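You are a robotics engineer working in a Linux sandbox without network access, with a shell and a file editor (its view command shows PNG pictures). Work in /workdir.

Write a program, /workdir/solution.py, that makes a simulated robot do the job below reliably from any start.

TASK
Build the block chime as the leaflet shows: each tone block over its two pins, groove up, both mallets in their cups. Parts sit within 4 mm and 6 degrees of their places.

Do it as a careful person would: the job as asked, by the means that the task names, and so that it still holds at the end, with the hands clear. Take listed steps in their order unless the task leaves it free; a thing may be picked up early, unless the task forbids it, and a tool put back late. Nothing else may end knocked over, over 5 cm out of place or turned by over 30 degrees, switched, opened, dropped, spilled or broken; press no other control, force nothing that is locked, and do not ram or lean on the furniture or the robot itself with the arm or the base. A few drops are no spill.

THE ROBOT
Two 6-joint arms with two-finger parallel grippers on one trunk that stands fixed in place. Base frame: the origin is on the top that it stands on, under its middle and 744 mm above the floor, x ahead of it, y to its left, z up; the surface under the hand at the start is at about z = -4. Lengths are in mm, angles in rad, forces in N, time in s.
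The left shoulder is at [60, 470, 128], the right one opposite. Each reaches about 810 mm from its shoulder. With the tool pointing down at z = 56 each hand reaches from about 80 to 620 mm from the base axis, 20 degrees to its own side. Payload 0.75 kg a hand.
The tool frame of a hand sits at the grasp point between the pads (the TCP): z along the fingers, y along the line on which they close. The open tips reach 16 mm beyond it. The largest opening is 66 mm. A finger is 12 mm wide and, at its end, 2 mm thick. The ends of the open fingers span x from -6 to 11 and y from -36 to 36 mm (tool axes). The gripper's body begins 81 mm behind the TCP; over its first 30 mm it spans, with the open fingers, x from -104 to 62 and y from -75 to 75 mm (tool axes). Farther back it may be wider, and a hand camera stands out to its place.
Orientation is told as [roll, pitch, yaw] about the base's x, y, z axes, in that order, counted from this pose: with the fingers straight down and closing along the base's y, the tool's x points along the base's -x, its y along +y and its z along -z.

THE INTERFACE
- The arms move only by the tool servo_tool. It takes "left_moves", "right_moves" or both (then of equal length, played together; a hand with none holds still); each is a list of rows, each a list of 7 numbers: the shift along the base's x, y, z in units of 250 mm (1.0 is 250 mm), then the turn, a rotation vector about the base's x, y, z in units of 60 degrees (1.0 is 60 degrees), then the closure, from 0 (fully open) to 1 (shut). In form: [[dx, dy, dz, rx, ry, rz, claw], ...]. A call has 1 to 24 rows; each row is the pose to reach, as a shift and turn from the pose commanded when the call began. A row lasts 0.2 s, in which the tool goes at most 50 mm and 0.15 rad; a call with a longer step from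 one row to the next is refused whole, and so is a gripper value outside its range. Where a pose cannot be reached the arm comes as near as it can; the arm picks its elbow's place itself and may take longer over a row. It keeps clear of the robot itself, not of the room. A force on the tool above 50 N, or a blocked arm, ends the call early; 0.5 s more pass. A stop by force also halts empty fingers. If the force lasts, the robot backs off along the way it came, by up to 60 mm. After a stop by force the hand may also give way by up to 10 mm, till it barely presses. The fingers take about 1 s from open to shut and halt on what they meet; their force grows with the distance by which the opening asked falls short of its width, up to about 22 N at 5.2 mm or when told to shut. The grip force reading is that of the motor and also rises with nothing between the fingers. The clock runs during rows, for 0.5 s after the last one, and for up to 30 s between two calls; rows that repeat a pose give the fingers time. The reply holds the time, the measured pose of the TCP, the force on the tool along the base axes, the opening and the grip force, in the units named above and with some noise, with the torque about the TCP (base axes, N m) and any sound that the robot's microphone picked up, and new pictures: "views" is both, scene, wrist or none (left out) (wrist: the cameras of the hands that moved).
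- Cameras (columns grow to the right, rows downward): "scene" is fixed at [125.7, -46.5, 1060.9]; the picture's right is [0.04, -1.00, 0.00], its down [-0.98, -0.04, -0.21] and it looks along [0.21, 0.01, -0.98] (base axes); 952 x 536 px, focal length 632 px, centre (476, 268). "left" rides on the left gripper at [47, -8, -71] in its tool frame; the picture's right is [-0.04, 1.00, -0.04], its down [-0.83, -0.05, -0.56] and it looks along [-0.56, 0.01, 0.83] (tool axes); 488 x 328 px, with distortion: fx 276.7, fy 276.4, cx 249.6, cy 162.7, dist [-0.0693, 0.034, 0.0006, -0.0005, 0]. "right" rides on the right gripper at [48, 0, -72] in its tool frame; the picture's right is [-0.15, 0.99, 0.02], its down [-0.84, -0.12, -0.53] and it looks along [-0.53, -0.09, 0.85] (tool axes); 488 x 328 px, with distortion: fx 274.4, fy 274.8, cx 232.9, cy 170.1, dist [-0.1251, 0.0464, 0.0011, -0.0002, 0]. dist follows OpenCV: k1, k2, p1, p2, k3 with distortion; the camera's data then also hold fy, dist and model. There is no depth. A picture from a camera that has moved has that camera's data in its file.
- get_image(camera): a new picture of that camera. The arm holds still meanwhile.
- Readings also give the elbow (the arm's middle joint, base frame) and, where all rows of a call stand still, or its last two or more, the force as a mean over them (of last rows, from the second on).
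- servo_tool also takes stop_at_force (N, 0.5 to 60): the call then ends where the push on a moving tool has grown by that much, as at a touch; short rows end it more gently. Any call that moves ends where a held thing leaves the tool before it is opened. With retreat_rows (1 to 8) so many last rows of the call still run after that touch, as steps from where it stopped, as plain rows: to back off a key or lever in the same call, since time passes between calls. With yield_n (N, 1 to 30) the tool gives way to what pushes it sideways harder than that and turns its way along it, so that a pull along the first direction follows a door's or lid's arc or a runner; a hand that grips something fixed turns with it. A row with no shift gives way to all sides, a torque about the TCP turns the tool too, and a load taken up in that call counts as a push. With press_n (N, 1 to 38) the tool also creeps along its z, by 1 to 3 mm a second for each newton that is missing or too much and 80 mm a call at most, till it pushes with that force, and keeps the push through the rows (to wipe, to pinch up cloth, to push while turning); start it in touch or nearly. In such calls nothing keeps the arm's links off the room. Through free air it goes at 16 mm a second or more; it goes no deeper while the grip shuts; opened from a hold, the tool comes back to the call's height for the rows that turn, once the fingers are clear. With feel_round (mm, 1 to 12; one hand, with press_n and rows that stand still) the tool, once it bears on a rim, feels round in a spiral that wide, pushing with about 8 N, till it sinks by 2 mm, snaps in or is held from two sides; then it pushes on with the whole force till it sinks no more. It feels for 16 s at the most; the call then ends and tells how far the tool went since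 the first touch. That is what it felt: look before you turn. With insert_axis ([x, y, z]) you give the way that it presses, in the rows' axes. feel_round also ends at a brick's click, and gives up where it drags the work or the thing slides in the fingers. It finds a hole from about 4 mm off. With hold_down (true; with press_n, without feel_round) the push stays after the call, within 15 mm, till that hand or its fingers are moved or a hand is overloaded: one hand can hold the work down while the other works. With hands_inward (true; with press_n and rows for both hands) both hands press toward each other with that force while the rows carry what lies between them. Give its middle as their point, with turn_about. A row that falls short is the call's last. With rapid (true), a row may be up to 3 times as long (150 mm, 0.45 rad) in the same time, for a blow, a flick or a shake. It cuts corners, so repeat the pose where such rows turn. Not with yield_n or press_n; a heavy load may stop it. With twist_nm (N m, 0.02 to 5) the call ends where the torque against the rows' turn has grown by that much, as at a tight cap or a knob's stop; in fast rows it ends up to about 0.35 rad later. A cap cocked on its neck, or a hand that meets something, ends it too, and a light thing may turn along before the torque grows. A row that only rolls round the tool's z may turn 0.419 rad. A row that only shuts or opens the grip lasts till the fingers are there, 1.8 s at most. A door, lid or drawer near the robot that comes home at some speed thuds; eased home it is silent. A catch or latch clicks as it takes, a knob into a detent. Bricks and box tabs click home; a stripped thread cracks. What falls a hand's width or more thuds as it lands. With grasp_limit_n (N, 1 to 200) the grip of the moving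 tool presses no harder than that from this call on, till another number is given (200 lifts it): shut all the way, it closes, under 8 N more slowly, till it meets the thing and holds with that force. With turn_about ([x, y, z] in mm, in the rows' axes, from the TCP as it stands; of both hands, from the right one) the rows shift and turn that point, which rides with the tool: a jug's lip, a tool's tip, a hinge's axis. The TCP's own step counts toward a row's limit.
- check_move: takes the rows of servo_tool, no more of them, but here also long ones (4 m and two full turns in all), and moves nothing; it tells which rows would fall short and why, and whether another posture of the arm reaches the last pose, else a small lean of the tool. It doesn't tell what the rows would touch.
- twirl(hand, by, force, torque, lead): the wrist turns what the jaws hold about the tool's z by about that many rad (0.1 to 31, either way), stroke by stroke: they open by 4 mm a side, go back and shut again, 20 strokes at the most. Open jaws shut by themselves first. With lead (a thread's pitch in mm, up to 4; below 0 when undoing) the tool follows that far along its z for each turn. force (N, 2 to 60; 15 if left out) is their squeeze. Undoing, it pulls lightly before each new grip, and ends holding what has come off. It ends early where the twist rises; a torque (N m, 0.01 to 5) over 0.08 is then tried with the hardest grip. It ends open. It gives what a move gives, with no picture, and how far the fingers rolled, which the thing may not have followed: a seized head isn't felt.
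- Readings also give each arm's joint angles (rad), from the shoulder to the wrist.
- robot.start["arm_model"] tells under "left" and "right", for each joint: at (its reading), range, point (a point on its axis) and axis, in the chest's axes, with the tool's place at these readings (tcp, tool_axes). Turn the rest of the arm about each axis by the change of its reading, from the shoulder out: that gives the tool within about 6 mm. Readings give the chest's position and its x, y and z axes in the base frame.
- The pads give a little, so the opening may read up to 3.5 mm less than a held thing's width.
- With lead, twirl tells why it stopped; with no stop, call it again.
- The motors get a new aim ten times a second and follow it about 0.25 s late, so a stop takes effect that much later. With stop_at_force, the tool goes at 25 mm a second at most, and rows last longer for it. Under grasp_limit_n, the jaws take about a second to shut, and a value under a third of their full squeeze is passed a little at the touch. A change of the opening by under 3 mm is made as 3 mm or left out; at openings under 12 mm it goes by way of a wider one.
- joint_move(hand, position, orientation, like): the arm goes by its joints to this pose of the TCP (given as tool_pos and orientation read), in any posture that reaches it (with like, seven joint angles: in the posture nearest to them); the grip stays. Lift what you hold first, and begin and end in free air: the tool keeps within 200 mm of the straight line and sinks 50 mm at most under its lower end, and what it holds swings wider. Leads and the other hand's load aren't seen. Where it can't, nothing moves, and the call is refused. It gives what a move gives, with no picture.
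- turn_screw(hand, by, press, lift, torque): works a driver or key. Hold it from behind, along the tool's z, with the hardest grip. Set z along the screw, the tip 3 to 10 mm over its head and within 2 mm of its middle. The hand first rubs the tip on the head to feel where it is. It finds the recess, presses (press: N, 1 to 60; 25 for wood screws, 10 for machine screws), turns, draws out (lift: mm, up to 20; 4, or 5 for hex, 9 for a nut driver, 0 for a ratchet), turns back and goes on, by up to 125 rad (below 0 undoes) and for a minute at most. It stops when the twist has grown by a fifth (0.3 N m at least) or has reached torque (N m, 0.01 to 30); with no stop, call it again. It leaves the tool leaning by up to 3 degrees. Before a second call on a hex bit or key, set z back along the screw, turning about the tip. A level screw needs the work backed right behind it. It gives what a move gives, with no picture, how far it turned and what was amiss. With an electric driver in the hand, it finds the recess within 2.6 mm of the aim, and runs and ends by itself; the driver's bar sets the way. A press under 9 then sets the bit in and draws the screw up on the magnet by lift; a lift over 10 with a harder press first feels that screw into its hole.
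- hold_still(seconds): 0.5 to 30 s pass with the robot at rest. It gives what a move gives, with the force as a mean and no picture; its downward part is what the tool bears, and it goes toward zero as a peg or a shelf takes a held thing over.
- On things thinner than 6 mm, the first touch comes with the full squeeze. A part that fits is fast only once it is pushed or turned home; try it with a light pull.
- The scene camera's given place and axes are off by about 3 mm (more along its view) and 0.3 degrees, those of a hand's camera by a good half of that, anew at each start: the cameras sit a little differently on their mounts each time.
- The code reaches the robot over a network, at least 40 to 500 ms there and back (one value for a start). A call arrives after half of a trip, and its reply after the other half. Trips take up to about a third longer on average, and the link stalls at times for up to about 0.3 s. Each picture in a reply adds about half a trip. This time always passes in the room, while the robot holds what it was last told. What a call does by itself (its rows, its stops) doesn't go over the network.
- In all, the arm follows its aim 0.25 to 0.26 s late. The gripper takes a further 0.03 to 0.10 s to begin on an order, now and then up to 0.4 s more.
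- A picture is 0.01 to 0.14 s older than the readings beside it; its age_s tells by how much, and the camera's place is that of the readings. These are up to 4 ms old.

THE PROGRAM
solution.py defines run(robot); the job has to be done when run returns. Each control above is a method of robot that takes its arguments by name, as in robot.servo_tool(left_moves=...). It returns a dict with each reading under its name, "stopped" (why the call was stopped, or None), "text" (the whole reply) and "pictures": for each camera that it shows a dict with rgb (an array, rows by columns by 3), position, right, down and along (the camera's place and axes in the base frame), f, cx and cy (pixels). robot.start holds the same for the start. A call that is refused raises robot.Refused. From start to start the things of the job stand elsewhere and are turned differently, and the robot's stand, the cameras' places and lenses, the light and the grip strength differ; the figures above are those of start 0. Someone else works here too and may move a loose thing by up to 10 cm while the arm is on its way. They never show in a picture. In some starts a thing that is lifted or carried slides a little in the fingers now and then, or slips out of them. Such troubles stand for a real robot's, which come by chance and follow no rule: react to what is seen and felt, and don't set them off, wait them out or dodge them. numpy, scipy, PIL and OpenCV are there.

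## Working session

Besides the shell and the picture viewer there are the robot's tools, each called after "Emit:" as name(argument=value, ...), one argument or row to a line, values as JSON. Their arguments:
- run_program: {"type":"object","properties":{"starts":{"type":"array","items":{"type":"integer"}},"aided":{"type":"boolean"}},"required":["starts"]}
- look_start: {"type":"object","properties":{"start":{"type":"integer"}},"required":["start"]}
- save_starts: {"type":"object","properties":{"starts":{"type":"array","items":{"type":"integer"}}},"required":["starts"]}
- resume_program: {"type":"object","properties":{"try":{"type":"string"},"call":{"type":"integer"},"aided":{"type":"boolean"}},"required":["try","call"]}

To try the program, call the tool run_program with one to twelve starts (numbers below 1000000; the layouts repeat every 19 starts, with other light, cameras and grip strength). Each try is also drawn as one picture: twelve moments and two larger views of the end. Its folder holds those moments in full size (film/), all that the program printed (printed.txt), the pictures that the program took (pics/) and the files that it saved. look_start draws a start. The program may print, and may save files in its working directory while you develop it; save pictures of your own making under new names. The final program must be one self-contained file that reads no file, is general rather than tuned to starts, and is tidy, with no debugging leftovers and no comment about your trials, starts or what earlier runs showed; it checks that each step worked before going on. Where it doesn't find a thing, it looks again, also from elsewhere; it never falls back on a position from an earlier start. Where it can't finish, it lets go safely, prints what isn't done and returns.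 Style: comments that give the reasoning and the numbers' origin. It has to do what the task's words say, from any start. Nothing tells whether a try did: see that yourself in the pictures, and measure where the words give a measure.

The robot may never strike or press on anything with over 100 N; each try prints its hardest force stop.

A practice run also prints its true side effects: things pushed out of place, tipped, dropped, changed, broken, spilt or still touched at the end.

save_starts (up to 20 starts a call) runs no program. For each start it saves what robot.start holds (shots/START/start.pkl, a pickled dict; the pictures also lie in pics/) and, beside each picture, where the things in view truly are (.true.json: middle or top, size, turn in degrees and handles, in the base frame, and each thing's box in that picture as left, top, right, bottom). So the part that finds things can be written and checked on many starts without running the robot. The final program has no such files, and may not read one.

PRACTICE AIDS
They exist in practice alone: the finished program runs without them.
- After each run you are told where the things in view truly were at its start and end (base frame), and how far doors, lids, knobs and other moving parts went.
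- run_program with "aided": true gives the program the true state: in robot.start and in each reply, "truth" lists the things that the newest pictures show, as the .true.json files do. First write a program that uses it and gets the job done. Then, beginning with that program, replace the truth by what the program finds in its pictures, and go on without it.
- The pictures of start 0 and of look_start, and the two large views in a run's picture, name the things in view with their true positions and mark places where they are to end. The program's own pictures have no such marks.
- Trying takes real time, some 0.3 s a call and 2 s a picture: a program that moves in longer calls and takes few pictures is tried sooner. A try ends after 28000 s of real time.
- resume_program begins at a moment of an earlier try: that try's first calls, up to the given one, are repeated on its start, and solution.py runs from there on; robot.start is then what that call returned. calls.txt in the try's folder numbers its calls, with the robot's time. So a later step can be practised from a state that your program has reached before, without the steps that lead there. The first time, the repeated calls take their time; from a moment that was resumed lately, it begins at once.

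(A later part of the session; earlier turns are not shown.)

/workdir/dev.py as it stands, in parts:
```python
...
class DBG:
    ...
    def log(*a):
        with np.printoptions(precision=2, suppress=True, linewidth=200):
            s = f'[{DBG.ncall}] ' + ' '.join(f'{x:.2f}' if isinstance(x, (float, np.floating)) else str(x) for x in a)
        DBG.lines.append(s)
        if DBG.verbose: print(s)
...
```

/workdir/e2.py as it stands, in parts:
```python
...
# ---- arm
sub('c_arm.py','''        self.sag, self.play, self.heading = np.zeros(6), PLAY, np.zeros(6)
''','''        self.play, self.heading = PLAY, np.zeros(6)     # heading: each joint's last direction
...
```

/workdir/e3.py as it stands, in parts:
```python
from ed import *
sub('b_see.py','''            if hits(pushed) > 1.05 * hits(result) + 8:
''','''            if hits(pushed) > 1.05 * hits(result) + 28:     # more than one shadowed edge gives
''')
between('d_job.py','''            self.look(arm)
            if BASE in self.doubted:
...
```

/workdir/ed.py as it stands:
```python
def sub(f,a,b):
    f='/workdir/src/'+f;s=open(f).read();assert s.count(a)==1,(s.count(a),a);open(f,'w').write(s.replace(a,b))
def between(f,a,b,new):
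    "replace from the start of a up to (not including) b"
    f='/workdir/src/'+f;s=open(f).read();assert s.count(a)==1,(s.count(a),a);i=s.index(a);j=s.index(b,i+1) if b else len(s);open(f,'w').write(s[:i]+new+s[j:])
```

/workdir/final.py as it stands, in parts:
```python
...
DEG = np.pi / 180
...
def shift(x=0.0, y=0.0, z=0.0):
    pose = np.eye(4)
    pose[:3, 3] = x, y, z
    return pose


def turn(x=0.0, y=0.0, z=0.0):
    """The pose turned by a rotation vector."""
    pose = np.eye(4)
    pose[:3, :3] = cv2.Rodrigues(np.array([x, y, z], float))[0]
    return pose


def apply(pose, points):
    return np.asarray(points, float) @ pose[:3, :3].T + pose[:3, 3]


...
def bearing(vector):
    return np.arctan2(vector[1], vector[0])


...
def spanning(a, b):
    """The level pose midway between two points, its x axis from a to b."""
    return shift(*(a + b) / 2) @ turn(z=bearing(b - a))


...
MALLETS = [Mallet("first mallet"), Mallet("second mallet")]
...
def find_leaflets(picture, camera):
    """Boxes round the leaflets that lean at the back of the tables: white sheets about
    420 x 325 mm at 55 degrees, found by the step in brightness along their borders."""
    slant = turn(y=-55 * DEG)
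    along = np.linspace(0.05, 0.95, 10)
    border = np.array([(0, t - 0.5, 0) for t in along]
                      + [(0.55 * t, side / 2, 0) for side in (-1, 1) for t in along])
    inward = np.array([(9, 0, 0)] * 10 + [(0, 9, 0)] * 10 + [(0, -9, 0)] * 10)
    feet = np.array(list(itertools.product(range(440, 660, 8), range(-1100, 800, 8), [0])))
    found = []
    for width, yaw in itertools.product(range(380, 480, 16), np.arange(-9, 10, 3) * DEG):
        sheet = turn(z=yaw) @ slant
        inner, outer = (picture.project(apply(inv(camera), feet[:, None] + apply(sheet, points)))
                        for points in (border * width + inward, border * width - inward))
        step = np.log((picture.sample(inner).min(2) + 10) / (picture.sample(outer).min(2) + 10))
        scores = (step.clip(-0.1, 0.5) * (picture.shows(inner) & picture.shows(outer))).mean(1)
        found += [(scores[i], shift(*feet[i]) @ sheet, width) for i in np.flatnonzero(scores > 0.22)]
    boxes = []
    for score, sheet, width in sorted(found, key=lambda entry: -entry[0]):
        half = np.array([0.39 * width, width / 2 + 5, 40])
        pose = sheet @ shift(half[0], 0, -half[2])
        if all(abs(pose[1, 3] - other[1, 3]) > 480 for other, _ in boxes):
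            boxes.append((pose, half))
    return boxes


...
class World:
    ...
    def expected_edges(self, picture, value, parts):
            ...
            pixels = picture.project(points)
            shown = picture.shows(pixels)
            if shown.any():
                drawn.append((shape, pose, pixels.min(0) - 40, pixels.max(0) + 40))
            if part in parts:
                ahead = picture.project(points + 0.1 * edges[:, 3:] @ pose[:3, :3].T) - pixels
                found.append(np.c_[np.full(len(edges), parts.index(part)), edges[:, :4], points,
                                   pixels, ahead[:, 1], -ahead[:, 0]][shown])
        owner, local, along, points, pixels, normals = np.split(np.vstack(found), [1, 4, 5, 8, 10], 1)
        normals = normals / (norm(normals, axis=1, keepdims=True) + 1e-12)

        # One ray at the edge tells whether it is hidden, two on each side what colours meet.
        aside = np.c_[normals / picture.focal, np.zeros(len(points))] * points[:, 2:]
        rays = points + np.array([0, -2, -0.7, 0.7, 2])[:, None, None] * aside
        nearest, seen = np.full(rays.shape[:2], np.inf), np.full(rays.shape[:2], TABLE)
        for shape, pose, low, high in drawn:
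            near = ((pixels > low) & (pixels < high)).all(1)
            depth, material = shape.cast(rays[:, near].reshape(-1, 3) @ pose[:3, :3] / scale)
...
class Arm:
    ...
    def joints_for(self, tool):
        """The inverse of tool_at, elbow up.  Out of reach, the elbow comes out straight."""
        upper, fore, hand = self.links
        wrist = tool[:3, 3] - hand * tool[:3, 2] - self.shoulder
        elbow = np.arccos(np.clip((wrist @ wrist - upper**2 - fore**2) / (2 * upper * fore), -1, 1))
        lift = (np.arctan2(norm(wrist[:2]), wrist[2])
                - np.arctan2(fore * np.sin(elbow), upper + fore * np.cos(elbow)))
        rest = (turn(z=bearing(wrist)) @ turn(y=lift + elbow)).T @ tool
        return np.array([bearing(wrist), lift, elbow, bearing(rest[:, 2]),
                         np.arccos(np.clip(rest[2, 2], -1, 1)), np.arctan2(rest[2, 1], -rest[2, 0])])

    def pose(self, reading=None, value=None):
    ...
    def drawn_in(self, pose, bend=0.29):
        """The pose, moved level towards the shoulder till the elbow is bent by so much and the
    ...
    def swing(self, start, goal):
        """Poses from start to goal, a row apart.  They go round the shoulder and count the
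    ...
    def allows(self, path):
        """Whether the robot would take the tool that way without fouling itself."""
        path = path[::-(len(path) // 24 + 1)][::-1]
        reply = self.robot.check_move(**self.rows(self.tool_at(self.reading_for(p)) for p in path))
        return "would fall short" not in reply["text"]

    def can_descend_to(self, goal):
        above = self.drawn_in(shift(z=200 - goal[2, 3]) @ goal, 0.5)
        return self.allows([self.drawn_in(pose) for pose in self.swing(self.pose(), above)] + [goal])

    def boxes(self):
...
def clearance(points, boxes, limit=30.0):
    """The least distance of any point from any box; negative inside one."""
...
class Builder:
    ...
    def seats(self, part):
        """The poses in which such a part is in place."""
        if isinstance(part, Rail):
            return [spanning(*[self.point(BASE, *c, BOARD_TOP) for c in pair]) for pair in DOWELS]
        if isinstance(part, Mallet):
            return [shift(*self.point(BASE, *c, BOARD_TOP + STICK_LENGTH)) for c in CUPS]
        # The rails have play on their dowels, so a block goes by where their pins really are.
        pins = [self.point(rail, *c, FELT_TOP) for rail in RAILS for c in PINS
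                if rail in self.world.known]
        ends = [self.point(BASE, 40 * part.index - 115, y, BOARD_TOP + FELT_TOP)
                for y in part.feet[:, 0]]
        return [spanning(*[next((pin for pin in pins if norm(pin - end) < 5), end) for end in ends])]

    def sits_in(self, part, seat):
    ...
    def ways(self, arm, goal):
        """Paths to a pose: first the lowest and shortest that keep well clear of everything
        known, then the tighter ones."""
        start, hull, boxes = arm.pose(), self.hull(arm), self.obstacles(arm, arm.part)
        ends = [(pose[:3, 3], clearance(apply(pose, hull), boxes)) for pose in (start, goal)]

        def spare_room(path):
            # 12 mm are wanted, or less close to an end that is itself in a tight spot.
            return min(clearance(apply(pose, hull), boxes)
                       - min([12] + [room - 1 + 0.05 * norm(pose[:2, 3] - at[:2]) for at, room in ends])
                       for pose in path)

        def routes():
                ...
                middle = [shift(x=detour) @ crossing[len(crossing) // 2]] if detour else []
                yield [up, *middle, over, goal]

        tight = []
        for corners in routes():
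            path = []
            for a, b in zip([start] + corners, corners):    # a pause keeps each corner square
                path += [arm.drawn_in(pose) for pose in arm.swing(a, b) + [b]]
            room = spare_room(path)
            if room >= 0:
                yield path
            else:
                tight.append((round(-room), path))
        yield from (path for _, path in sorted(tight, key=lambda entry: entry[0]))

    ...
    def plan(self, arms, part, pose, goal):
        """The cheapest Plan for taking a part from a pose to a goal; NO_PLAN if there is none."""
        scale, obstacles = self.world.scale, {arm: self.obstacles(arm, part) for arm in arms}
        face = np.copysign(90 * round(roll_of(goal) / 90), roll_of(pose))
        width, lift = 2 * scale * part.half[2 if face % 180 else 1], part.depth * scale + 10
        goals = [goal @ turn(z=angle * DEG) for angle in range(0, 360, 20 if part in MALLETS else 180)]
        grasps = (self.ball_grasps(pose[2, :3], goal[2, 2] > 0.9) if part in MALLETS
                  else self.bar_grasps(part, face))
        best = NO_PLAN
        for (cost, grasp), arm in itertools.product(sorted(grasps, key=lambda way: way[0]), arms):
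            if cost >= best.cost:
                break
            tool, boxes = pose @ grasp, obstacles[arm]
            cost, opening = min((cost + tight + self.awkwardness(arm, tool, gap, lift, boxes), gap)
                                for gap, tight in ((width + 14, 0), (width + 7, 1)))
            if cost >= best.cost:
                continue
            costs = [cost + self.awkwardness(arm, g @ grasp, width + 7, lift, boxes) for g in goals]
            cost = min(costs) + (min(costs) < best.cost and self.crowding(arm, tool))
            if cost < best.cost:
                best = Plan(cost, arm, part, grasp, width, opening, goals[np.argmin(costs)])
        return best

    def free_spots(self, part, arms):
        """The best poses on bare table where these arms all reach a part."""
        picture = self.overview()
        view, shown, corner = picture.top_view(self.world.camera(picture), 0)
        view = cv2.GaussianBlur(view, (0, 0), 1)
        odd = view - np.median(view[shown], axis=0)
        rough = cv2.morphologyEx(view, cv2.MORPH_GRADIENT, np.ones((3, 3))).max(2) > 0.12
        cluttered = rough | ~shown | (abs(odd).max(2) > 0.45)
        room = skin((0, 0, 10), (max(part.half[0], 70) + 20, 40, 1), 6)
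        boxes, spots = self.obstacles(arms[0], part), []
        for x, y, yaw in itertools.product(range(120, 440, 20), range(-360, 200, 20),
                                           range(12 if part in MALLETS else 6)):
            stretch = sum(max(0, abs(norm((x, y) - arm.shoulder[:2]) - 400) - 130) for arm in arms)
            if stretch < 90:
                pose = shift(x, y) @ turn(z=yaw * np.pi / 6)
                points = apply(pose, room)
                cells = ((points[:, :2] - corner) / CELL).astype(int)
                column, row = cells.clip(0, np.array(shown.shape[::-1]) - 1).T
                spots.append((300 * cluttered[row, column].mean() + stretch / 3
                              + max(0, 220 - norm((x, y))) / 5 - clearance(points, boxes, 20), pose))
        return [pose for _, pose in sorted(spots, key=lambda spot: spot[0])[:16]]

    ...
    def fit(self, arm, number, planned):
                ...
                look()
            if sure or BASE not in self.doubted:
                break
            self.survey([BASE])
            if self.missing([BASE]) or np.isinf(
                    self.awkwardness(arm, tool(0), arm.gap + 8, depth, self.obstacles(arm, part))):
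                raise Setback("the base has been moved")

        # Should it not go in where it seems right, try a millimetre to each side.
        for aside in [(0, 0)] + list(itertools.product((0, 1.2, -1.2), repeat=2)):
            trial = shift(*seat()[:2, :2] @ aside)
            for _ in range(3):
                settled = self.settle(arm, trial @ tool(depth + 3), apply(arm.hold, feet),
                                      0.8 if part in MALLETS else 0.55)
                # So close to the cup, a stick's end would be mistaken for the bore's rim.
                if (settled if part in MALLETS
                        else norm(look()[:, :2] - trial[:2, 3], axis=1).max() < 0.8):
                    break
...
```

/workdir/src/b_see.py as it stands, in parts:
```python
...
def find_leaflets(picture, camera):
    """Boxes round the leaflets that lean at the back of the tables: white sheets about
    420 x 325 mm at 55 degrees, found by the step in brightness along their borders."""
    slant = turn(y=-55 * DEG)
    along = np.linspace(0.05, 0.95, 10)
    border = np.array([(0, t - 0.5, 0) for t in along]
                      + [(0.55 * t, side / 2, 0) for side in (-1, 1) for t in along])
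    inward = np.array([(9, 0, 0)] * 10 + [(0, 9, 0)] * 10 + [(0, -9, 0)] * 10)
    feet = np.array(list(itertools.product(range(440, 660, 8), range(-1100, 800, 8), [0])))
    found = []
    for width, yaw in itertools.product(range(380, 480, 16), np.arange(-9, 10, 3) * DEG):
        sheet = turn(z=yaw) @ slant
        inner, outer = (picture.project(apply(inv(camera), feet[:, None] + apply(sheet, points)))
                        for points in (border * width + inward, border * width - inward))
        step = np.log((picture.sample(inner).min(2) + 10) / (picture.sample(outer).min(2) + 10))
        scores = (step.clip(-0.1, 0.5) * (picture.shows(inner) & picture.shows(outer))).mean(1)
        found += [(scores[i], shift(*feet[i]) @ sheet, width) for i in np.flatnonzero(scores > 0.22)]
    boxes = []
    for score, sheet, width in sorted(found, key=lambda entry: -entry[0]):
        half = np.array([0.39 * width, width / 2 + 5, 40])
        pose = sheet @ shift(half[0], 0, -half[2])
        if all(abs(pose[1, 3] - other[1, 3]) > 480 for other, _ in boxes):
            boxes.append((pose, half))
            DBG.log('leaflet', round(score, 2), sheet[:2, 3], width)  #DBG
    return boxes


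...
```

```bash
cd /workdir && export OMP_NUM_THREADS=1 && python - <<'E'
from ed import *
sub('b_see.py','''        found += [(scores[i], shift(*feet[i]) @ sheet, width) for i in np.flatnonzero(scores > 0.22)]
''','''        found += [(scores[i], shift(*feet[i]) @ sheet, width)
                  for i in np.flatnonzero(scores > 0.22)]
''')
sub('b_see.py','for score, sheet, width in sorted(found','for _, sheet, width in sorted(found')
sub('b_see.py',"DBG.log('leaflet', round(score, 2)","DBG.log('leaflet', round(_, 2)")
sub('b_see.py','''        owner, local, along, points, pixels, normals = np.split(np.vstack(found), [1, 4, 5, 8, 10], 1)
''','''        found = np.vstack(found)
        owner, local, along, points, pixels, normals = np.hsplit(found, [1, 4, 5, 8, 10])
''')
sub('c_arm.py','''        return np.array([bearing(wrist), lift, elbow, bearing(rest[:, 2]),
                         np.arccos(np.clip(rest[2, 2], -1, 1)), np.arctan2(rest[2, 1], -rest[2, 0])])
''','''        bend, roll = np.arccos(np.clip(rest[2, 2], -1, 1)), np.arctan2(rest[2, 1], -rest[2, 0])
        return np.array([bearing(wrist), lift, elbow, bearing(rest[:, 2]), bend, roll])
''')
sub('c_arm.py','''        return self.allows([self.drawn_in(pose) for pose in self.swing(self.pose(), above)] + [goal])
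''','''        return self.allows([*map(self.drawn_in, self.swing(self.pose(), above)), goal])
''')
sub('d_job.py','''        return [spanning(*[next((pin for pin in pins if norm(pin - end) < 5), end) for end in ends])]
''','''        ends = [next((pin for pin in pins if norm(pin - end) < 5), end) for end in ends]
        return [spanning(*ends)]
''')
sub('d_job.py','''        def spare_room(path):
            # 12 mm are wanted, or less close to an end that is itself in a tight spot.
            return min(clearance(apply(pose, hull), boxes)
                       - min([12] + [room - 1 + 0.05 * norm(pose[:2, 3] - at[:2]) for at, room in ends])
                       for pose in path)
''','''        def spare_room(pose):
            # 12 mm are wanted, or less close to an end that is itself in a tight spot.
            wanted = min(12, *[room - 1 + 0.05 * norm(pose[:2, 3] - at) for at, room in ends])
            return clearance(apply(pose, hull), boxes) - wanted
''')
sub('d_job.py','ends = [(pose[:3, 3], clearance(','ends = [(pose[:2, 3], clearance(')
sub('d_job.py','room = spare_room(path)','room = min(map(spare_room, path))')
sub('d_job.py','''        goals = [goal @ turn(z=angle * DEG) for angle in range(0, 360, 20 if part in MALLETS else 180)]
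''','''        goals = [goal @ turn(z=yaw * DEG) for yaw in range(0, 360, 20 if part in MALLETS else 180)]
''')
sub('d_job.py','''                spots.append((300 * cluttered[row, column].mean() + stretch / 3
                              + max(0, 220 - norm((x, y))) / 5 - clearance(points, boxes, 20), pose))
''','''                near_mast = max(0, 220 - norm((x, y)))
                spots.append((300 * cluttered[row, column].mean() + stretch / 3 + near_mast / 5
                              - clearance(points, boxes, 20), pose))
''')
sub('d_job.py','''        # Should it not go in where it seems right, try a millimetre to each side.
''','''        # If it does not go in where it seems right, feel round in steps of a pin's clearance.
''')
E
python build.py dev; awk 'length>100' final.py; python -c "import final"
```

```text
(no output)
```

Emit:
run_program(
  starts=[190,192,193,194,195,196,197,198,199],
)

```text
start 190: the program ran to its end; ended at 775 s after 774 calls; force stops 0; side effects: none; picture: runs/028_start190/film.png
truly, at the start (base frame, mm): chime base middle [455.0, -114.0, 19.0], turned -85.0 degrees; pinned rail middle [233.0, -146.0, 18.0], turned -82.0 degrees; pinned rail middle [284.0, -23.0, 18.0], turned -92.0 degrees; red grooved tone block middle [487.0, -335.0, 5.0], turned -151.0 degrees; orange grooved tone block middle [188.0, 158.0, 5.0], turned -165.0 degrees; yellow grooved tone block middle [433.0, -438.0, 5.0], turned 0.0 degrees; green grooved tone block middle [427.0, 88.0, 5.0], turned 0.0 degrees; blue grooved tone block middle [75.0, -317.0, 5.0], turned 141.0 degrees; purple grooved tone block middle [558.0, 210.0, 5.0], turned -17.0 degrees; mallet middle [287.0, -331.0, 72.0], turned -84.0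 degrees; mallet middle [291.0, -399.0, 72.0], turned -84.0 degrees; slim dark foil packet middle [245.0, 303.0, 6.0], turned 6.0 degrees; slim copper foil packet middle [414.0, 320.0, 6.0], turned 6.0 degrees; leaflet middle [659.0, -94.0, 120.0], turned -84.0 degrees; slim silver foil packet middle [237.0, 383.0, 6.0], turned 6.0 degrees; slim copper foil packet middle [406.0, 399.0, 6.0], turned 6.0 degrees
truly, at the end (base frame, mm): chime base middle [454.0, -114.0, 19.0], turned -85.0 degrees; pinned rail middle [396.0, -103.0, 35.0], turned -78.0 degrees; pinned rail middle [510.0, -94.0, 35.0], turned -92.0 degrees; red grooved tone block middle [443.0, 4.0, 44.0], turned -175.0 degrees; orange grooved tone block middle [447.0, -37.0, 44.0], turned 5.0 degrees; yellow grooved tone block middle [451.0, -78.0, 44.0], turned 4.0 degrees; green grooved tone block middle [454.0, -118.0, 44.0], turned 4.0 degrees; blue grooved tone block middle [457.0, -160.0, 44.0], turned -175.0 degrees; purple grooved tone block middle [460.0, -202.0, 44.0], turned 4.0 degrees; mallet middle [494.0, -250.0, 83.0], turned -85.0 degrees; mallet middle [432.0, -254.0, 84.0], turned -85.0 degrees; short divider middle [314.0, -645.0, 16.0], turned -84.0 degrees; short divider middle [348.0, -641.0, 16.0], turned -84.0 degrees; short divider middle [382.0, -638.0, 16.0], turned -84.0 degrees; press base middle [374.0, 572.0, 94.0], turned -84.0 degrees; press beam middle [260.0, 561.0, 7.0], turned -84.0 degrees
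The chime is built.
[774] END calls 774 pics 148 real s 765.71 cpu 58.36

start 192: the program ran to its end; ended at 628 s after 461 calls; force stops 0; side effects: none; picture: runs/028_start192/film.png
truly, at the start (base frame, mm): chime base middle [400.0, -217.0, 15.0], turned -89.0 degrees; pinned rail middle [184.0, -137.0, 15.0], turned 90.0 degrees; pinned rail middle [80.0, -181.0, 15.0], turned 82.0 degrees; red grooved tone block middle [481.0, -403.0, 3.0], turned -2.0 degrees; orange grooved tone block middle [247.0, -109.0, 3.0], turned -73.0 degrees; yellow grooved tone block middle [427.0, -516.0, 3.0], turned -113.0 degrees; green grooved tone block middle [378.0, -3.0, 3.0], turned -7.0 degrees; blue grooved tone block middle [214.0, -321.0, 3.0], turned 47.0 degrees; purple grooved tone block middle [353.0, 78.0, 3.0], turned 0.0 degrees; mallet middle [253.0, -439.0, 64.0], turned -87.0 degrees; mallet middle [254.0, -501.0, 64.0], turned -87.0 degrees; press base middle [382.0, 461.0, 93.0], turned -87.0 degrees; leaflet middle [600.0, 472.0, 134.0], turned -87.0 degrees; press beam middle [267.0, 456.0, 6.0], turned -87.0 degrees; slim copper foil packet middle [406.0, 287.0, 4.0], turned 3.0 degrees; white collar middle [189.0, 422.0, 2.0], turned -87.0 degrees
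truly, at the end (base frame, mm): chime base middle [400.0, -217.0, 15.0], turned -89.0 degrees; pinned rail middle [348.0, -205.0, 30.0], turned 98.0 degrees; pinned rail middle [452.0, -202.0, 30.0], turned 84.0 degrees; red grooved tone block middle [398.0, -110.0, 38.0], turned 1.0 degrees; orange grooved tone block middle [400.0, -147.0, 38.0], turned -179.0 degrees; yellow grooved tone block middle [399.0, -185.0, 38.0], turned -179.0 degrees; green grooved tone block middle [399.0, -223.0, 38.0], turned 2.0 degrees; blue grooved tone block middle [401.0, -261.0, 38.0], turned 1.0 degrees; purple grooved tone block middle [400.0, -298.0, 38.0], turned -178.0 degrees; mallet middle [371.0, -343.0, 74.0], turned -86.0 degrees; mallet middle [428.0, -341.0, 74.0], turned -67.0 degrees; short divider middle [298.0, -749.0, 15.0], turned -87.0 degrees; short divider middle [263.0, -751.0, 15.0], turned -87.0 degrees; short divider middle [333.0, -748.0, 15.0], turned -87.0 degrees; press base middle [382.0, 461.0, 93.0], turned -87.0 degrees; long divider middle [368.0, -746.0, 15.0], turned -87.0 degrees
The chime is built.
[461] END calls 461 pics 111 real s 591.65 cpu 46.97

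start 193: the program ran to its end; ended at 624 s after 502 calls; force stops 0; side effects: none; picture: runs/028_start193/film.png
truly, at the start (base frame, mm): chime base middle [368.0, -117.0, 21.0], turned -89.0 degrees; pinned rail middle [212.0, -86.0, 21.0], turned -89.0 degrees; pinned rail middle [95.0, -198.0, 21.0], turned -73.0 degrees; red grooved tone block middle [391.0, -315.0, 8.0], turned -2.0 degrees; orange grooved tone block middle [454.0, 168.0, 8.0], turned 39.0 degrees; yellow grooved tone block middle [317.0, -509.0, 8.0], turned 26.0 degrees; green grooved tone block middle [501.0, -14.0, 8.0], turned 96.0 degrees; blue grooved tone block middle [432.0, -407.0, 8.0], turned 6.0 degrees; purple grooved tone block middle [259.0, 108.0, 8.0], turned 28.0 degrees; mallet middle [249.0, -336.0, 75.0], turned -89.0 degrees; mallet middle [250.0, -403.0, 75.0], turned -89.0 degrees; leaflet middle [638.0, -127.0, 134.0], turned -89.0 degrees; slim copper foil packet middle [427.0, 304.0, 9.0], turned 1.0 degrees; slim dark foil packet middle [257.0, 302.0, 9.0], turned 1.0 degrees; slim copper foil packet middle [426.0, 384.0, 9.0], turned 1.0 degrees; slim silver foil packet middle [256.0, 382.0, 9.0], turned 1.0 degrees
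truly, at the end (base frame, mm): chime base middle [368.0, -117.0, 21.0], turned -89.0 degrees; pinned rail middle [425.0, -101.0, 37.0], turned -96.0 degrees; pinned rail middle [311.0, -104.0, 37.0], turned -82.0 degrees; red grooved tone block middle [365.0, 1.0, 46.0], turned 1.0 degrees; orange grooved tone block middle [367.0, -41.0, 46.0], turned 1.0 degrees; yellow grooved tone block middle [367.0, -82.0, 46.0], turned 1.0 degrees; green grooved tone block middle [368.0, -124.0, 46.0], turned 1.0 degrees; blue grooved tone block middle [369.0, -165.0, 46.0], turned 1.0 degrees; purple grooved tone block middle [370.0, -208.0, 46.0], turned 1.0 degrees; mallet middle [402.0, -254.0, 86.0], turned -89.0 degrees; mallet middle [338.0, -255.0, 86.0], turned -89.0 degrees; short divider middle [282.0, -648.0, 19.0], turned -89.0 degrees; short divider middle [247.0, -648.0, 19.0], turned -89.0 degrees; short divider middle [317.0, -647.0, 19.0], turned -89.0 degrees; long divider middle [352.0, -647.0, 19.0], turned -89.0 degrees; press beam middle [293.0, 557.0, 10.0], turned -89.0 degrees
The chime is built.
[502] END calls 502 pics 118 real s 614.12 cpu 47.99

start 194: the program ran to its end; ended at 683 s after 554 calls; force stops 0; side effects: none; picture: runs/028_start194/film.png
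truly, at the start (base frame, mm): chime base middle [423.0, -117.0, 13.0], turned -89.0 degrees; pinned rail middle [124.0, -122.0, 13.0], turned -148.0 degrees; pinned rail middle [183.0, -259.0, 13.0], turned -169.0 degrees; red grooved tone block middle [558.0, -445.0, 0.0], turned 123.0 degrees; orange grooved tone block middle [203.0, 15.0, 0.0], turned 15.0 degrees; yellow grooved tone block middle [231.0, -508.0, 0.0], turned -45.0 degrees; green grooved tone block middle [371.0, 114.0, 0.0], turned -9.0 degrees; blue grooved tone block middle [373.0, -419.0, 0.0], turned -24.0 degrees; purple grooved tone block middle [509.0, 149.0, 0.0], turned 107.0 degrees; mallet middle [252.0, -340.0, 64.0], turned -88.0 degrees; mallet middle [254.0, -402.0, 64.0], turned -88.0 degrees; slim copper foil packet middle [418.0, 308.0, 2.0], turned 2.0 degrees; slim dark foil packet middle [248.0, 301.0, 2.0], turned 2.0 degrees; leaflet middle [638.0, -119.0, 117.0], turned -88.0 degrees; slim copper foil packet middle [415.0, 388.0, 2.0], turned 2.0 degrees
truly, at the end (base frame, mm): chime base middle [422.0, -117.0, 13.0], turned -89.0 degrees; pinned rail middle [476.0, -101.0, 28.0], turned -96.0 degrees; pinned rail middle [368.0, -103.0, 28.0], turned -82.0 degrees; red grooved tone block middle [421.0, -5.0, 37.0], turned -179.0 degrees; orange grooved tone block middle [420.0, -44.0, 37.0], turned 0.0 degrees; yellow grooved tone block middle [421.0, -83.0, 37.0], turned 1.0 degrees; green grooved tone block middle [421.0, -121.0, 37.0], turned 1.0 degrees; blue grooved tone block middle [422.0, -162.0, 37.0], turned 1.0 degrees; purple grooved tone block middle [422.0, -201.0, 37.0], turned -179.0 degrees; mallet middle [454.0, -246.0, 74.0], turned -88.0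 degrees; mallet middle [394.0, -247.0, 74.0], turned -87.0 degrees; short divider middle [262.0, -649.0, 11.0], turned -88.0 degrees; short divider middle [296.0, -648.0, 11.0], turned -88.0 degrees; short divider middle [330.0, -646.0, 11.0], turned -88.0 degrees; long divider middle [364.0, -645.0, 11.0], turned -88.0 degrees; press beam middle [278.0, 558.0, 3.0], turned -88.0 degrees
The chime is built.
[554] END calls 554 pics 126 real s 675.74 cpu 49.79

start 195: the program ran to its end; ended at 780 s after 540 calls; force stops 0; side effects: none; picture: runs/028_start195/film.png
truly, at the start (base frame, mm): chime base middle [446.0, -269.0, 21.0], turned -87.0 degrees; pinned rail middle [176.0, -258.0, 20.0], turned -64.0 degrees; pinned rail middle [279.0, -195.0, 20.0], turned -80.0 degrees; red grooved tone block middle [288.0, -552.0, 7.0], turned -170.0 degrees; orange grooved tone block middle [484.0, 47.0, 7.0], turned 0.0 degrees; yellow grooved tone block middle [503.0, -537.0, 7.0], turned -2.0 degrees; green grooved tone block middle [466.0, -36.0, 7.0], turned -6.0 degrees; blue grooved tone block middle [438.0, -476.0, 7.0], turned 9.0 degrees; purple grooved tone block middle [377.0, 116.0, 7.0], turned 180.0 degrees; mallet middle [306.0, -432.0, 76.0], turned -83.0 degrees; mallet middle [314.0, -501.0, 76.0], turned -83.0 degrees; slim dark foil packet middle [249.0, 202.0, 7.0], turned 7.0 degrees; slim copper foil packet middle [418.0, 222.0, 7.0], turned 7.0 degrees; slim silver foil packet middle [240.0, 282.0, 7.0], turned 7.0 degrees; slim copper foil packet middle [409.0, 301.0, 7.0], turned 7.0 degrees; wing nut middle [191.0, 353.0, 9.0], turned -83.0 degrees
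truly, at the end (base frame, mm): chime base middle [446.0, -269.0, 21.0], turned -87.0 degrees; pinned rail middle [386.0, -256.0, 37.0], turned -79.0 degrees; pinned rail middle [504.0, -249.0, 37.0], turned -93.0 degrees; red grooved tone block middle [437.0, -145.0, 46.0], turned 4.0 degrees; orange grooved tone block middle [440.0, -188.0, 46.0], turned 4.0 degrees; yellow grooved tone block middle [443.0, -232.0, 46.0], turned 4.0 degrees; green grooved tone block middle [448.0, -274.0, 46.0], turned 4.0 degrees; blue grooved tone block middle [449.0, -318.0, 46.0], turned 4.0 degrees; purple grooved tone block middle [452.0, -360.0, 46.0], turned -176.0 degrees; mallet middle [422.0, -412.0, 88.0], turned -83.0 degrees; mallet middle [484.0, -409.0, 88.0], turned -81.0 degrees; short divider middle [335.0, -744.0, 17.0], turned -83.0 degrees; short divider middle [370.0, -740.0, 17.0], turned -83.0 degrees; press base middle [374.0, 474.0, 95.0], turned -83.0 degrees; short divider middle [405.0, -736.0, 17.0], turned -83.0 degrees; press beam middle [259.0, 460.0, 7.0], turned -83.0 degrees
The chime is built.
[540] END calls 540 pics 128 real s 700.89 cpu 53.77

start 196: the program ran to its end; ended at 952 s after 639 calls; force stops 0; side effects: none; picture: runs/028_start196/film.png
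truly, at the start (base frame, mm): chime base middle [424.0, -135.0, 13.0], turned -89.0 degrees; pinned rail middle [267.0, -124.0, 12.0], turned -75.0 degrees; pinned rail middle [140.0, -162.0, 12.0], turned -86.0 degrees; red grooved tone block middle [355.0, -386.0, 0.0], turned -104.0 degrees; orange grooved tone block middle [405.0, 145.0, 0.0], turned -147.0 degrees; yellow grooved tone block middle [501.0, -512.0, 0.0], turned 165.0 degrees; green grooved tone block middle [258.0, 74.0, 0.0], turned 49.0 degrees; blue grooved tone block middle [508.0, -384.0, 0.0], turned -72.0 degrees; purple grooved tone block middle [576.0, 202.0, 0.0], turned 34.0 degrees; mallet middle [283.0, -346.0, 60.0], turned -85.0 degrees; mallet middle [285.0, -407.0, 60.0], turned -86.0 degrees; slim dark foil packet middle [252.0, 292.0, 2.0], turned 4.0 degrees; slim copper foil packet middle [421.0, 306.0, 2.0], turned 4.0 degrees; leaflet middle [653.0, -86.0, 130.0], turned -85.0 degrees; slim silver foil packet middle [245.0, 372.0, 2.0], turned 4.0 degrees; slim copper foil packet middle [415.0, 386.0, 2.0], turned 4.0 degrees
truly, at the end (base frame, mm): chime base middle [425.0, -135.0, 13.0], turned -90.0 degrees; pinned rail middle [374.0, -122.0, 27.0], turned -82.0 degrees; pinned rail middle [476.0, -121.0, 27.0], turned -96.0 degrees; red grooved tone block middle [423.0, -29.0, 35.0], turned 1.0 degrees; orange grooved tone block middle [424.0, -67.0, 35.0], turned 1.0 degrees; yellow grooved tone block middle [424.0, -102.0, 35.0], turned -179.0 degrees; green grooved tone block middle [425.0, -140.0, 35.0], turned 1.0 degrees; blue grooved tone block middle [426.0, -176.0, 35.0], turned 1.0 degrees; purple grooved tone block middle [427.0, -214.0, 35.0],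 turned 1.0 degrees; mallet middle [452.0, -257.0, 71.0], turned -85.0 degrees; mallet middle [396.0, -259.0, 71.0], turned -86.0 degrees; short divider middle [304.0, -656.0, 12.0], turned -86.0 degrees; short divider middle [337.0, -654.0, 12.0], turned -86.0 degrees; short divider middle [371.0, -651.0, 12.0], turned -86.0 degrees; press beam middle [272.0, 550.0, 4.0], turned -86.0 degrees; press base middle [386.0, 559.0, 91.0], turned -86.0 degrees
The chime is built.
[639] END calls 639 pics 140 real s 832.34 cpu 55.84

start 197: the program ran to its end; ended at 862 s after 544 calls; force stops 0; side effects: none; picture: runs/028_start197/film.png
truly, at the start (base frame, mm): chime base middle [382.0, -141.0, 21.0], turned -90.0 degrees; pinned rail middle [238.0, -164.0, 20.0], turned -102.0 degrees; pinned rail middle [115.0, -223.0, 20.0], turned 84.0 degrees; red grooved tone block middle [395.0, -391.0, 8.0], turned -7.0 degrees; orange grooved tone block middle [277.0, 210.0, 8.0], turned -179.0 degrees; yellow grooved tone block middle [310.0, -531.0, 8.0], turned -173.0 degrees; green grooved tone block middle [422.0, 138.0, 8.0], turned -175.0 degrees; blue grooved tone block middle [482.0, -521.0, 8.0], turned 46.0 degrees; purple grooved tone block middle [158.0, 42.0, 8.0], turned 47.0 degrees; mallet middle [233.0, -366.0, 73.0], turned -91.0 degrees; mallet middle [230.0, -428.0, 73.0], turned -87.0 degrees; slim copper foil packet middle [435.0, 266.0, 9.0], turned -1.0 degrees; slim dark foil packet middle [265.0, 270.0, 9.0], turned -1.0 degrees; leaflet middle [621.0, -111.0, 124.0], turned -88.0 degrees; slim copper foil packet middle [437.0, 346.0, 9.0], turned -1.0 degrees; slim silver foil packet middle [267.0, 350.0, 9.0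], turned -1.0 degrees
truly, at the end (base frame, mm): chime base middle [382.0, -141.0, 21.0], turned -90.0 degrees; pinned rail middle [326.0, -126.0, 36.0], turned -83.0 degrees; pinned rail middle [436.0, -126.0, 36.0], turned 83.0 degrees; red grooved tone block middle [381.0, -27.0, 45.0], turned 0.0 degrees; orange grooved tone block middle [382.0, -66.0, 45.0], turned 0.0 degrees; yellow grooved tone block middle [380.0, -107.0, 45.0], turned -179.0 degrees; green grooved tone block middle [380.0, -146.0, 45.0], turned 0.0 degrees; blue grooved tone block middle [381.0, -186.0, 45.0], turned 1.0 degrees; purple grooved tone block middle [381.0, -226.0, 45.0], turned 0.0 degrees; mallet middle [412.0, -272.0, 84.0], turned -91.0 degrees; mallet middle [352.0, -273.0, 84.0], turned -88.0 degrees; short divider middle [291.0, -681.0, 19.0], turned -91.0 degrees; short divider middle [256.0, -680.0, 19.0], turned -91.0 degrees; long divider middle [326.0, -682.0, 19.0], turned -91.0 degrees; short divider middle [221.0, -680.0, 19.0], turned -91.0 degrees; long divider middle [360.0, -682.0, 19.0], turned -91.0 degrees
The chime is built.
[544] END calls 544 pics 127 real s 776.37 cpu 51.15

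start 198: the program ran to its end; ended at 679 s after 566 calls; force stops 0; side effects: none; picture: runs/028_start198/film.png
truly, at the start (base frame, mm): chime base middle [400.0, -119.0, 17.0], turned -89.0 degrees; pinned rail middle [103.0, -235.0, 16.0], turned 104.0 degrees; pinned rail middle [232.0, -88.0, 16.0], turned -106.0 degrees; red grooved tone block middle [353.0, -321.0, 4.0], turned 0.0 degrees; orange grooved tone block middle [240.0, 83.0, 4.0], turned 173.0 degrees; yellow grooved tone block middle [401.0, -505.0, 4.0], turned 58.0 degrees; green grooved tone block middle [393.0, 86.0, 4.0], turned 2.0 degrees; blue grooved tone block middle [363.0, -398.0, 4.0], turned -179.0 degrees; purple grooved tone block middle [545.0, 181.0, 4.0], turned -92.0 degrees; mallet middle [248.0, -346.0, 65.0], turned -90.0 degrees; mallet middle [245.0, -408.0, 65.0], turned -90.0 degrees; leaflet middle [611.0, -195.0, 131.0], turned -91.0 degrees; slim dark foil packet middle [266.0, 292.0, 7.0], turned 0.0 degrees; slim copper foil packet middle [436.0, 292.0, 7.0], turned 0.0 degrees; slim silver foil packet middle [266.0, 372.0, 7.0], turned 0.0 degrees; slim copper foil packet middle [436.0, 372.0, 7.0], turned 0.0 degrees
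truly, at the end (base frame, mm): chime base middle [400.0, -120.0, 17.0], turned -89.0 degrees; pinned rail middle [348.0, -108.0, 31.0], turned 98.0 degrees; pinned rail middle [451.0, -105.0, 31.0], turned -96.0 degrees; red grooved tone block middle [398.0, -13.0, 39.0], turned 2.0 degrees; orange grooved tone block middle [398.0, -50.0, 39.0], turned -178.0 degrees; yellow grooved tone block middle [400.0, -87.0, 39.0], turned 2.0 degrees; green grooved tone block middle [399.0, -125.0, 39.0], turned -178.0 degrees; blue grooved tone block middle [401.0, -162.0, 39.0], turned -178.0 degrees; purple grooved tone block middle [402.0, -200.0, 39.0], turned -178.0 degrees; mallet middle [431.0, -242.0, 75.0], turned -89.0 degrees; mallet middle [374.0, -243.0, 75.0], turned -89.0 degrees; short divider middle [276.0, -658.0, 17.0], turned -90.0 degrees; short divider middle [312.0, -658.0, 17.0], turned -90.0 degrees; short divider middle [241.0, -658.0, 17.0], turned -90.0 degrees; long divider middle [347.0, -658.0, 17.0], turned -90.0 degrees; long divider middle [383.0, -658.0, 17.0], turned -90.0 degrees
The chime is built.
[566] END calls 566 pics 134 real s 646.20 cpu 62.01

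start 199: the program ran to its end; ended at 882 s after 606 calls; force stops 0; side effects: none; picture: runs/028_start199/film.png
truly, at the start (base frame, mm): chime base middle [378.0, -102.0, 22.0], turned 100.0 degrees; pinned rail middle [173.0, 4.0, 22.0], turned 89.0 degrees; pinned rail middle [106.0, -196.0, 22.0], turned 104.0 degrees; red grooved tone block middle [392.0, -312.0, 8.0], turned 2.0 degrees; orange grooved tone block middle [388.0, 163.0, 8.0], turned 5.0 degrees; yellow grooved tone block middle [349.0, -488.0, 8.0], turned -22.0 degrees; green grooved tone block middle [417.0, 118.0, 8.0], turned -171.0 degrees; blue grooved tone block middle [462.0, -387.0, 8.0], turned -170.0 degrees; purple grooved tone block middle [563.0, 219.0, 8.0], turned -7.0 degrees; mallet middle [267.0, -316.0, 77.0], turned -85.0 degrees; mallet middle [273.0, -385.0, 77.0], turned -85.0 degrees; slim copper foil packet middle [398.0, 335.0, 9.0], turned 5.0 degrees; slim dark foil packet middle [229.0, 320.0, 9.0], turned 5.0 degrees; leaflet middle [635.0, -65.0, 135.0], turned -86.0 degrees; slim copper foil packet middle [391.0, 414.0, 9.0], turned 5.0 degrees; slim silver foil packet middle [222.0, 399.0, 9.0], turned 5.0 degrees
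truly, at the end (base frame, mm): chime base middle [378.0, -102.0, 22.0], turned 100.0 degrees; pinned rail middle [439.0, -107.0, 39.0], turned 107.0 degrees; pinned rail middle [323.0, -128.0, 39.0], turned 92.0 degrees; red grooved tone block middle [398.0, -224.0, 48.0], turned 10.0 degrees; orange grooved tone block middle [391.0, -182.0, 48.0], turned -170.0 degrees; yellow grooved tone block middle [385.0, -139.0, 48.0], turned 10.0 degrees; green grooved tone block middle [377.0, -97.0, 48.0], turned 10.0 degrees; blue grooved tone block middle [370.0, -54.0, 48.0], turned -170.0 degrees; purple grooved tone block middle [363.0, -11.0, 48.0], turned 10.0 degrees; mallet middle [325.0, 30.0, 89.0], turned -6.0 degrees; mallet middle [385.0, 42.0, 89.0], turned -66.0 degrees; short divider middle [286.0, -629.0, 19.0], turned -85.0 degrees; short divider middle [321.0, -626.0, 19.0], turned -85.0 degrees; short divider middle [356.0, -623.0, 19.0], turned -85.0 degrees; long divider middle [392.0, -620.0, 19.0], turned -85.0 degrees; press base middle [361.0, 587.0, 97.0], turned -85.0 degrees
The chime is built.
[606] END calls 606 pics 150 real s 836.09 cpu 113.31
```

```bash
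cd /workdir; cat rep; for s in 190 192 193 194 195 196 197 198 199; do echo == $s; grep -E "SETBACK|TURN|MISSED|pushed|in hand|CRASH" runs/028_start$s/log.txt | cut -c1-130 | head -14; done; ls runs/028_start190
```

```text
#!/bin/bash
# rep RUN : the notable lines of each try
for d in /workdir/runs/$1_start*; do echo "== ${d##*/} $(grep -c PLACED $d/log.txt) placed; $(head -1 $d/printed.txt | cut -c1-150)"; grep -E "SETBACK|MISSED|CRASH|pushed|False$|Error|TURN|${2:-zzzz}" $d/log.txt | tr -s ' ' | cut -c1-110 | head -${N:-14}; done
== 190
[741] MISSED first mallet False
[748] MISSED first mallet False
== 192
[298]    pushed 205 313 [  0.01 -16.19   0.01   0.     0.     0.35]
== 193
== 194
== 195
== 196
[134] MISSED first rail False
== 197
[150] MISSED red block True
== 198
== 199
calls.txt
film
film.png
log.txt
pics
printed.txt
rec.pkl
solution.py
```

View /workdir/runs/028_start196/film.png

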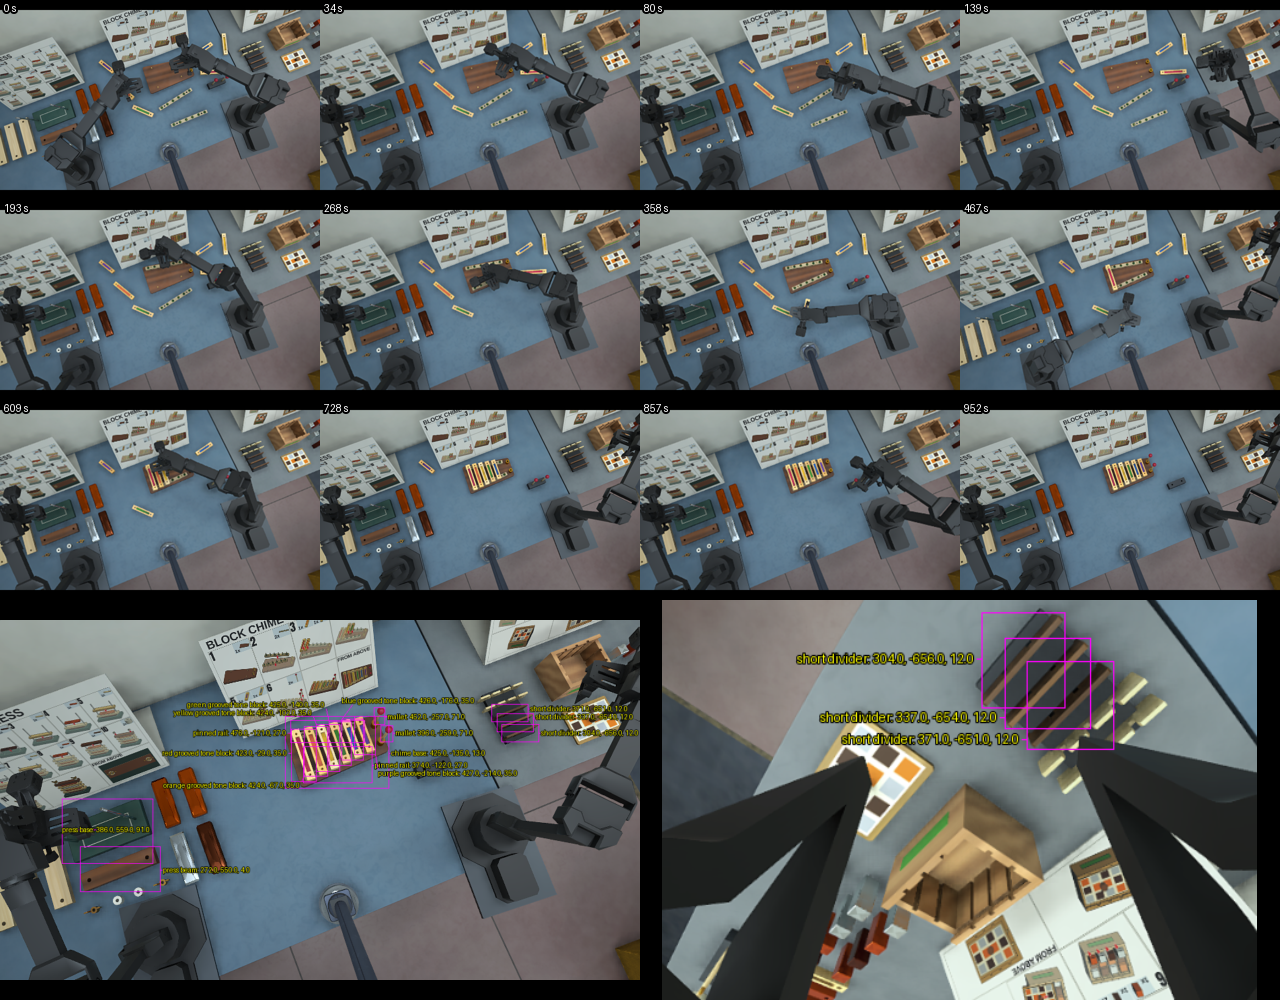

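```bash
cd /workdir && grep -E "^\[(2[6-9][0-9]|30[0-9]|31[0-9])\]" runs/028_start192/log.txt | grep -E "look|PICK|RELAY|pushed|PLACED|cand" | tr -s ' ' | cut -c1-200 | head -24; W=150 ./lg 028:190 728 760 'cand|travel' | head -40
```

```text
[261] look right bas:4/4 blu:110/114 s 0.9443 [ 0.3 0.25 -0.22 -0.1 0.43 -3.68]
[268] look blu:94/101 hold (0.5,-0.1,-20.6 y-0.1 t0.2) d [ 0.06 0.06 0.14 -0.04 -0.22 0.03]
[271] look bas:76/79 1ra:22/26 2ra:1/1 red:26/26 ora:59/59 yel:49/49 gre:33/33 blu:83/95[0.53, 1.0] hold (0.5,-0.1,-20.5 y-0.1 t0.3) d [-0.01 -0. -0.05 -0.13 0.01 0.01]
[274] look bas:56/57 1ra:29/29 ora:21/21 yel:50/52 gre:51/52 blu:89/96 hold (0.4,-0.1,-20.4 y-0.1 t0.4) d [ 0.08 0.05 -0.09 -0.16 0.04 0.01]
[277] look bas:43/45 1ra:32/32 ora:9/9 yel:52/53 gre:45/47 blu:89/96 hold (0.4,-0.0,-20.4 y-0.1 t0.6) d [-0.01 0.05 0.01 -0.18 -0. -0. ]
[279] look bas:29/30 1ra:33/34 ora:2/2 yel:43/44 gre:42/47 blu:87/95 hold (0.4,0.0,-20.5 y-0.1 t0.8) d [-0.01 0.06 0.02 -0.2 -0.01 -0.02]
[287] look right bas:107/109 1ra:44/50 2ra:41/41 red:68/68 ora:58/58 yel:65/65 gre:100/100 blu:93/93 s 0.9443 [ 0.3 0.24 -0.22 -0.1 0.42 -3.69]
[290] look right bas:73/73 1ra:28/28 2ra:44/45 red:40/40 ora:50/50 yel:60/60 gre:86/86 blu:87/87 s 0.9443 [ 0.29 0.24 -0.22 -0.1 0.42 -3.69]
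[290] PLACED blue block (399.5,-259.8,34.5 y1.8 t0.2) [ 0.24 -1.1 -0.24 0.24 -1.08 -0.14] True
[294] RELAY purple block (220.0,-20.0,0.0 y30.0 t0.0) 7.14 0.46 0.25
[298] pushed 205 313 [ 0.01 -16.19 0.01 0. 0. 0.35]
[298] look left bas:1/32![0.08] 2ra:1/10![0.38] red:56/70![0.37] ora:41/63![0.37] yel:43/59![0.24] gre:32/49![0.26] blu:37/37 pur:119/119 s 0.9443 [-0.69 -0.31 -0.44 1.2 -0.16 -0.83]
[301] look left bas:55/60 1ra:3/5[0.69] red:64/64 ora:64/64 yel:66/66 gre:43/43 blu:9/9 pur:120/120 s 0.9443 [-0.79 -0.3 0.09 1.85 -0.94 -0.91]
[304] look left bas:31/31 2ra:3/6[0.69] red:71/71 ora:46/46 yel:13/13 gre:13/13 blu:14/14 pur:120/120 s 0.9443 [-0.81 -0.29 0.47 1.85 -1.35 -0.96]
[307] look left bas:64/64 1ra:6/6 red:69/69 ora:79/79 yel:100/101 gre:66/66 pur:118/118 s 0.9443 [-0.81 -0.29 0.53 1.83 -1.45 -0.96]
[307] PICK purple block left (352.9,78.7,-0.0 y-0.0 t0.0) cost 0.46 grasp (0.0,0.0,20.0 y0.0 t0.0) open 38.55
[310] look left bas:17/17 1ra:6/11[0.68] pur:119/120 s 0.9443 [-0.9 -0.15 0.37 1.87 -1.43 -1.06]
[313] look left pur:112/112 s 0.9443 [-0.87 -0.07 0.39 1.87 -1.53 -1.01]
[319] look pur:89/95 hold (0.7,-0.1,-19.4 y0.1 t0.2) d [-0.34 0.04 -0.2 0.03 -0.22 0.07]
[728] gap 19.00 22.84
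[729] move (294.5,-397.1,177.5 y29.9 t8.1) left [-0.32 0.11 -1.52 -0.09 -0.17 0.25] F [ 0.4 -0.2 -3.8]
[732] look bas:53/60 1ra:13/13 ora:5/5 yel:35/35 gre:56/56 blu:53/53 pur:56/56 1ma:33/35 hold (-1.0,0.1,-1.8 y-30.2 t10.2) d [ 0.37 -0.27 -1.31 3.32 -
[732] feet [20.04 0.5 24.51]
[735] look bas:89/91 1ra:12/13 ora:7/7 yel:36/36 gre:39/39 blu:38/38 pur:40/41 1ma:30/32 hold (-0.8,0.2,-1.9 y-30.2 t10.4) d [-0.21 0.08 0.12 0.5 0.02
[735] feet [ 0.76 0.3 13.02]
[736] move (437.4,-251.6,180.8 y30.5 t10.4) left [ 0.31 0.51 0.38 0.2 -0.04 0.28] F [8.4 5.6 2.8]
[737] move (437.4,-251.6,180.8 y30.5 t10.4) left [-0.08 0.32 -0.28 -0.21 -0.08 -0.17] F [ 1.2 1.3 -2.7]
[738] probe F [ 5.2 4.3 14.9]
[739] look bas:87/90 1ra:11/12 2ra:1/1 ora:3/3 yel:28/28 gre:36/36 blu:36/36 pur:40/41 1ma:24/31 hold (-1.1,0.1,-0.4 y-30.2 t11.0) d [ 0.28 -0.1 -1.51
[739] feet [ 2.81 -1.07 -1.25]
[740] probe F [7. 3.1 7.9]
[741] look bas:68/69 1ra:9/11 2ra:0/1! ora:5/5 yel:34/34 gre:39/39 blu:36/36 pur:39/40 1ma:29/31 hold (-1.3,0.2,0.2 y-30.2 t10.4) d [ 0.22 0.08 -0.6 0
[741] feet [ 1.27 -2.26 -0.84]
[741] MISSED first mallet False
[742] move (437.8,-253.0,189.6 y30.5 t10.0) left [-0.79 -0.46 -0.13 -0.07 0.14 -0.06] F [ 0.4 1.3 -3.6]
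[743] look bas:85/93 1ra:11/12 ora:16/16 yel:44/44 gre:42/42 blu:40/40 pur:45/45 1ma:29/32 hold (-0.7,0.2,-0.7 y-30.2 t10.1) d [-0.56 0.05 0.83 -0.33 
[743] feet [ 2.1 -0.79 13.29]
[744] move (437.1,-251.7,179.5 y30.8 t10.1) left [ 0.21 -0.1 -0.29 -0.04 0.3 0.22] F [9. 4.8 2.3]
[745] probe F [ 4.5 1.6 13.7]
[746] look bas:81/85 1ra:9/11 ora:5/5 yel:36/36 gre:38/38 blu:36/36 pur:42/42 1ma:30/32 hold (-1.0,0.3,0.3 y-30.3 t9.0) d [ 0.23 0.07 -0.9 -0.84 0.82 
[746] feet [-2.13 0.99 -1.26]
[747] probe F [6.7 4.5 8. ]
[748] look bas:81/85 1ra:9/11 ora:5/5 yel:34/34 gre:39/39 blu:39/39 pur:37/37 1ma:27/31 hold (-0.9,0.2,0.1 y-30.3 t7.8) d [-0.08 -0.1 0.14 -0.52 1.08 
[748] feet [-2.29 1.49 -1.56]
[748] MISSED first mallet False
[749] move (436.2,-251.4,189.8 y30.7 t8.5) left [ 0.33 0.56 0.94 0.4 -0.32 0.1 ] F [ 1.7 0.4 -4. ]
[750] look bas:87/92 1ra:11/12 ora:16/16 yel:40/40 gre:41/41 blu:41/41 pur:40/40 1ma:28/32 hold (-0.8,0.3,0.0 y-30.3 t7.7) d [-0.08 0.06 0.1 -0.31 -0.
[750] feet [-3.75 1.06 12.93]
[751] move (437.0,-250.6,178.9 y30.6 t7.7) left [ 0.06 -0.03 -0.96 -0.1 -0.06 -0.06] F [8. 4.6 2.6]
[752] probe F [1.8 0.4 2.2]
[753] look bas:73/76 1ra:8/10 ora:1/1 yel:26/26 gre:39/39 blu:36/36 pur:39/39 1ma:25/26 hold (-1.0,0.2,0.6 y-30.3 t7.1) d [ 0.23 -0.07 -0.56 -0.48 0.3
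[753] feet [-1.19 0.41 -7.01]
[754] move T (437.0,-251.4,163.3 y30.5 t7.1) left [ 0.29 0.15 -0.57 0.12 -0.16 -0.16] F [8.1 4.3 1.5]
[755] move T (437.0,-251.4,161.7 y30.5 t7.1) left [ 0.49 0.36 -0.27 0.11 -0.16 -0.17] F [8.6 3.5 0.7]
[756] move T (437.0,-251.4,153.7 y30.5 t7.1) left [ 0.44 1.11 1.86 -0.14 -0.17 -0.11] F [ 0.6 -0.1 3. ]
[757] move T (437.0,-251.4,145.7 y30.5 t7.1) left [ 0.26 1.11 0.74 -0.05 -0.12 -0. ] F [1.4 0.3 4. ]
```

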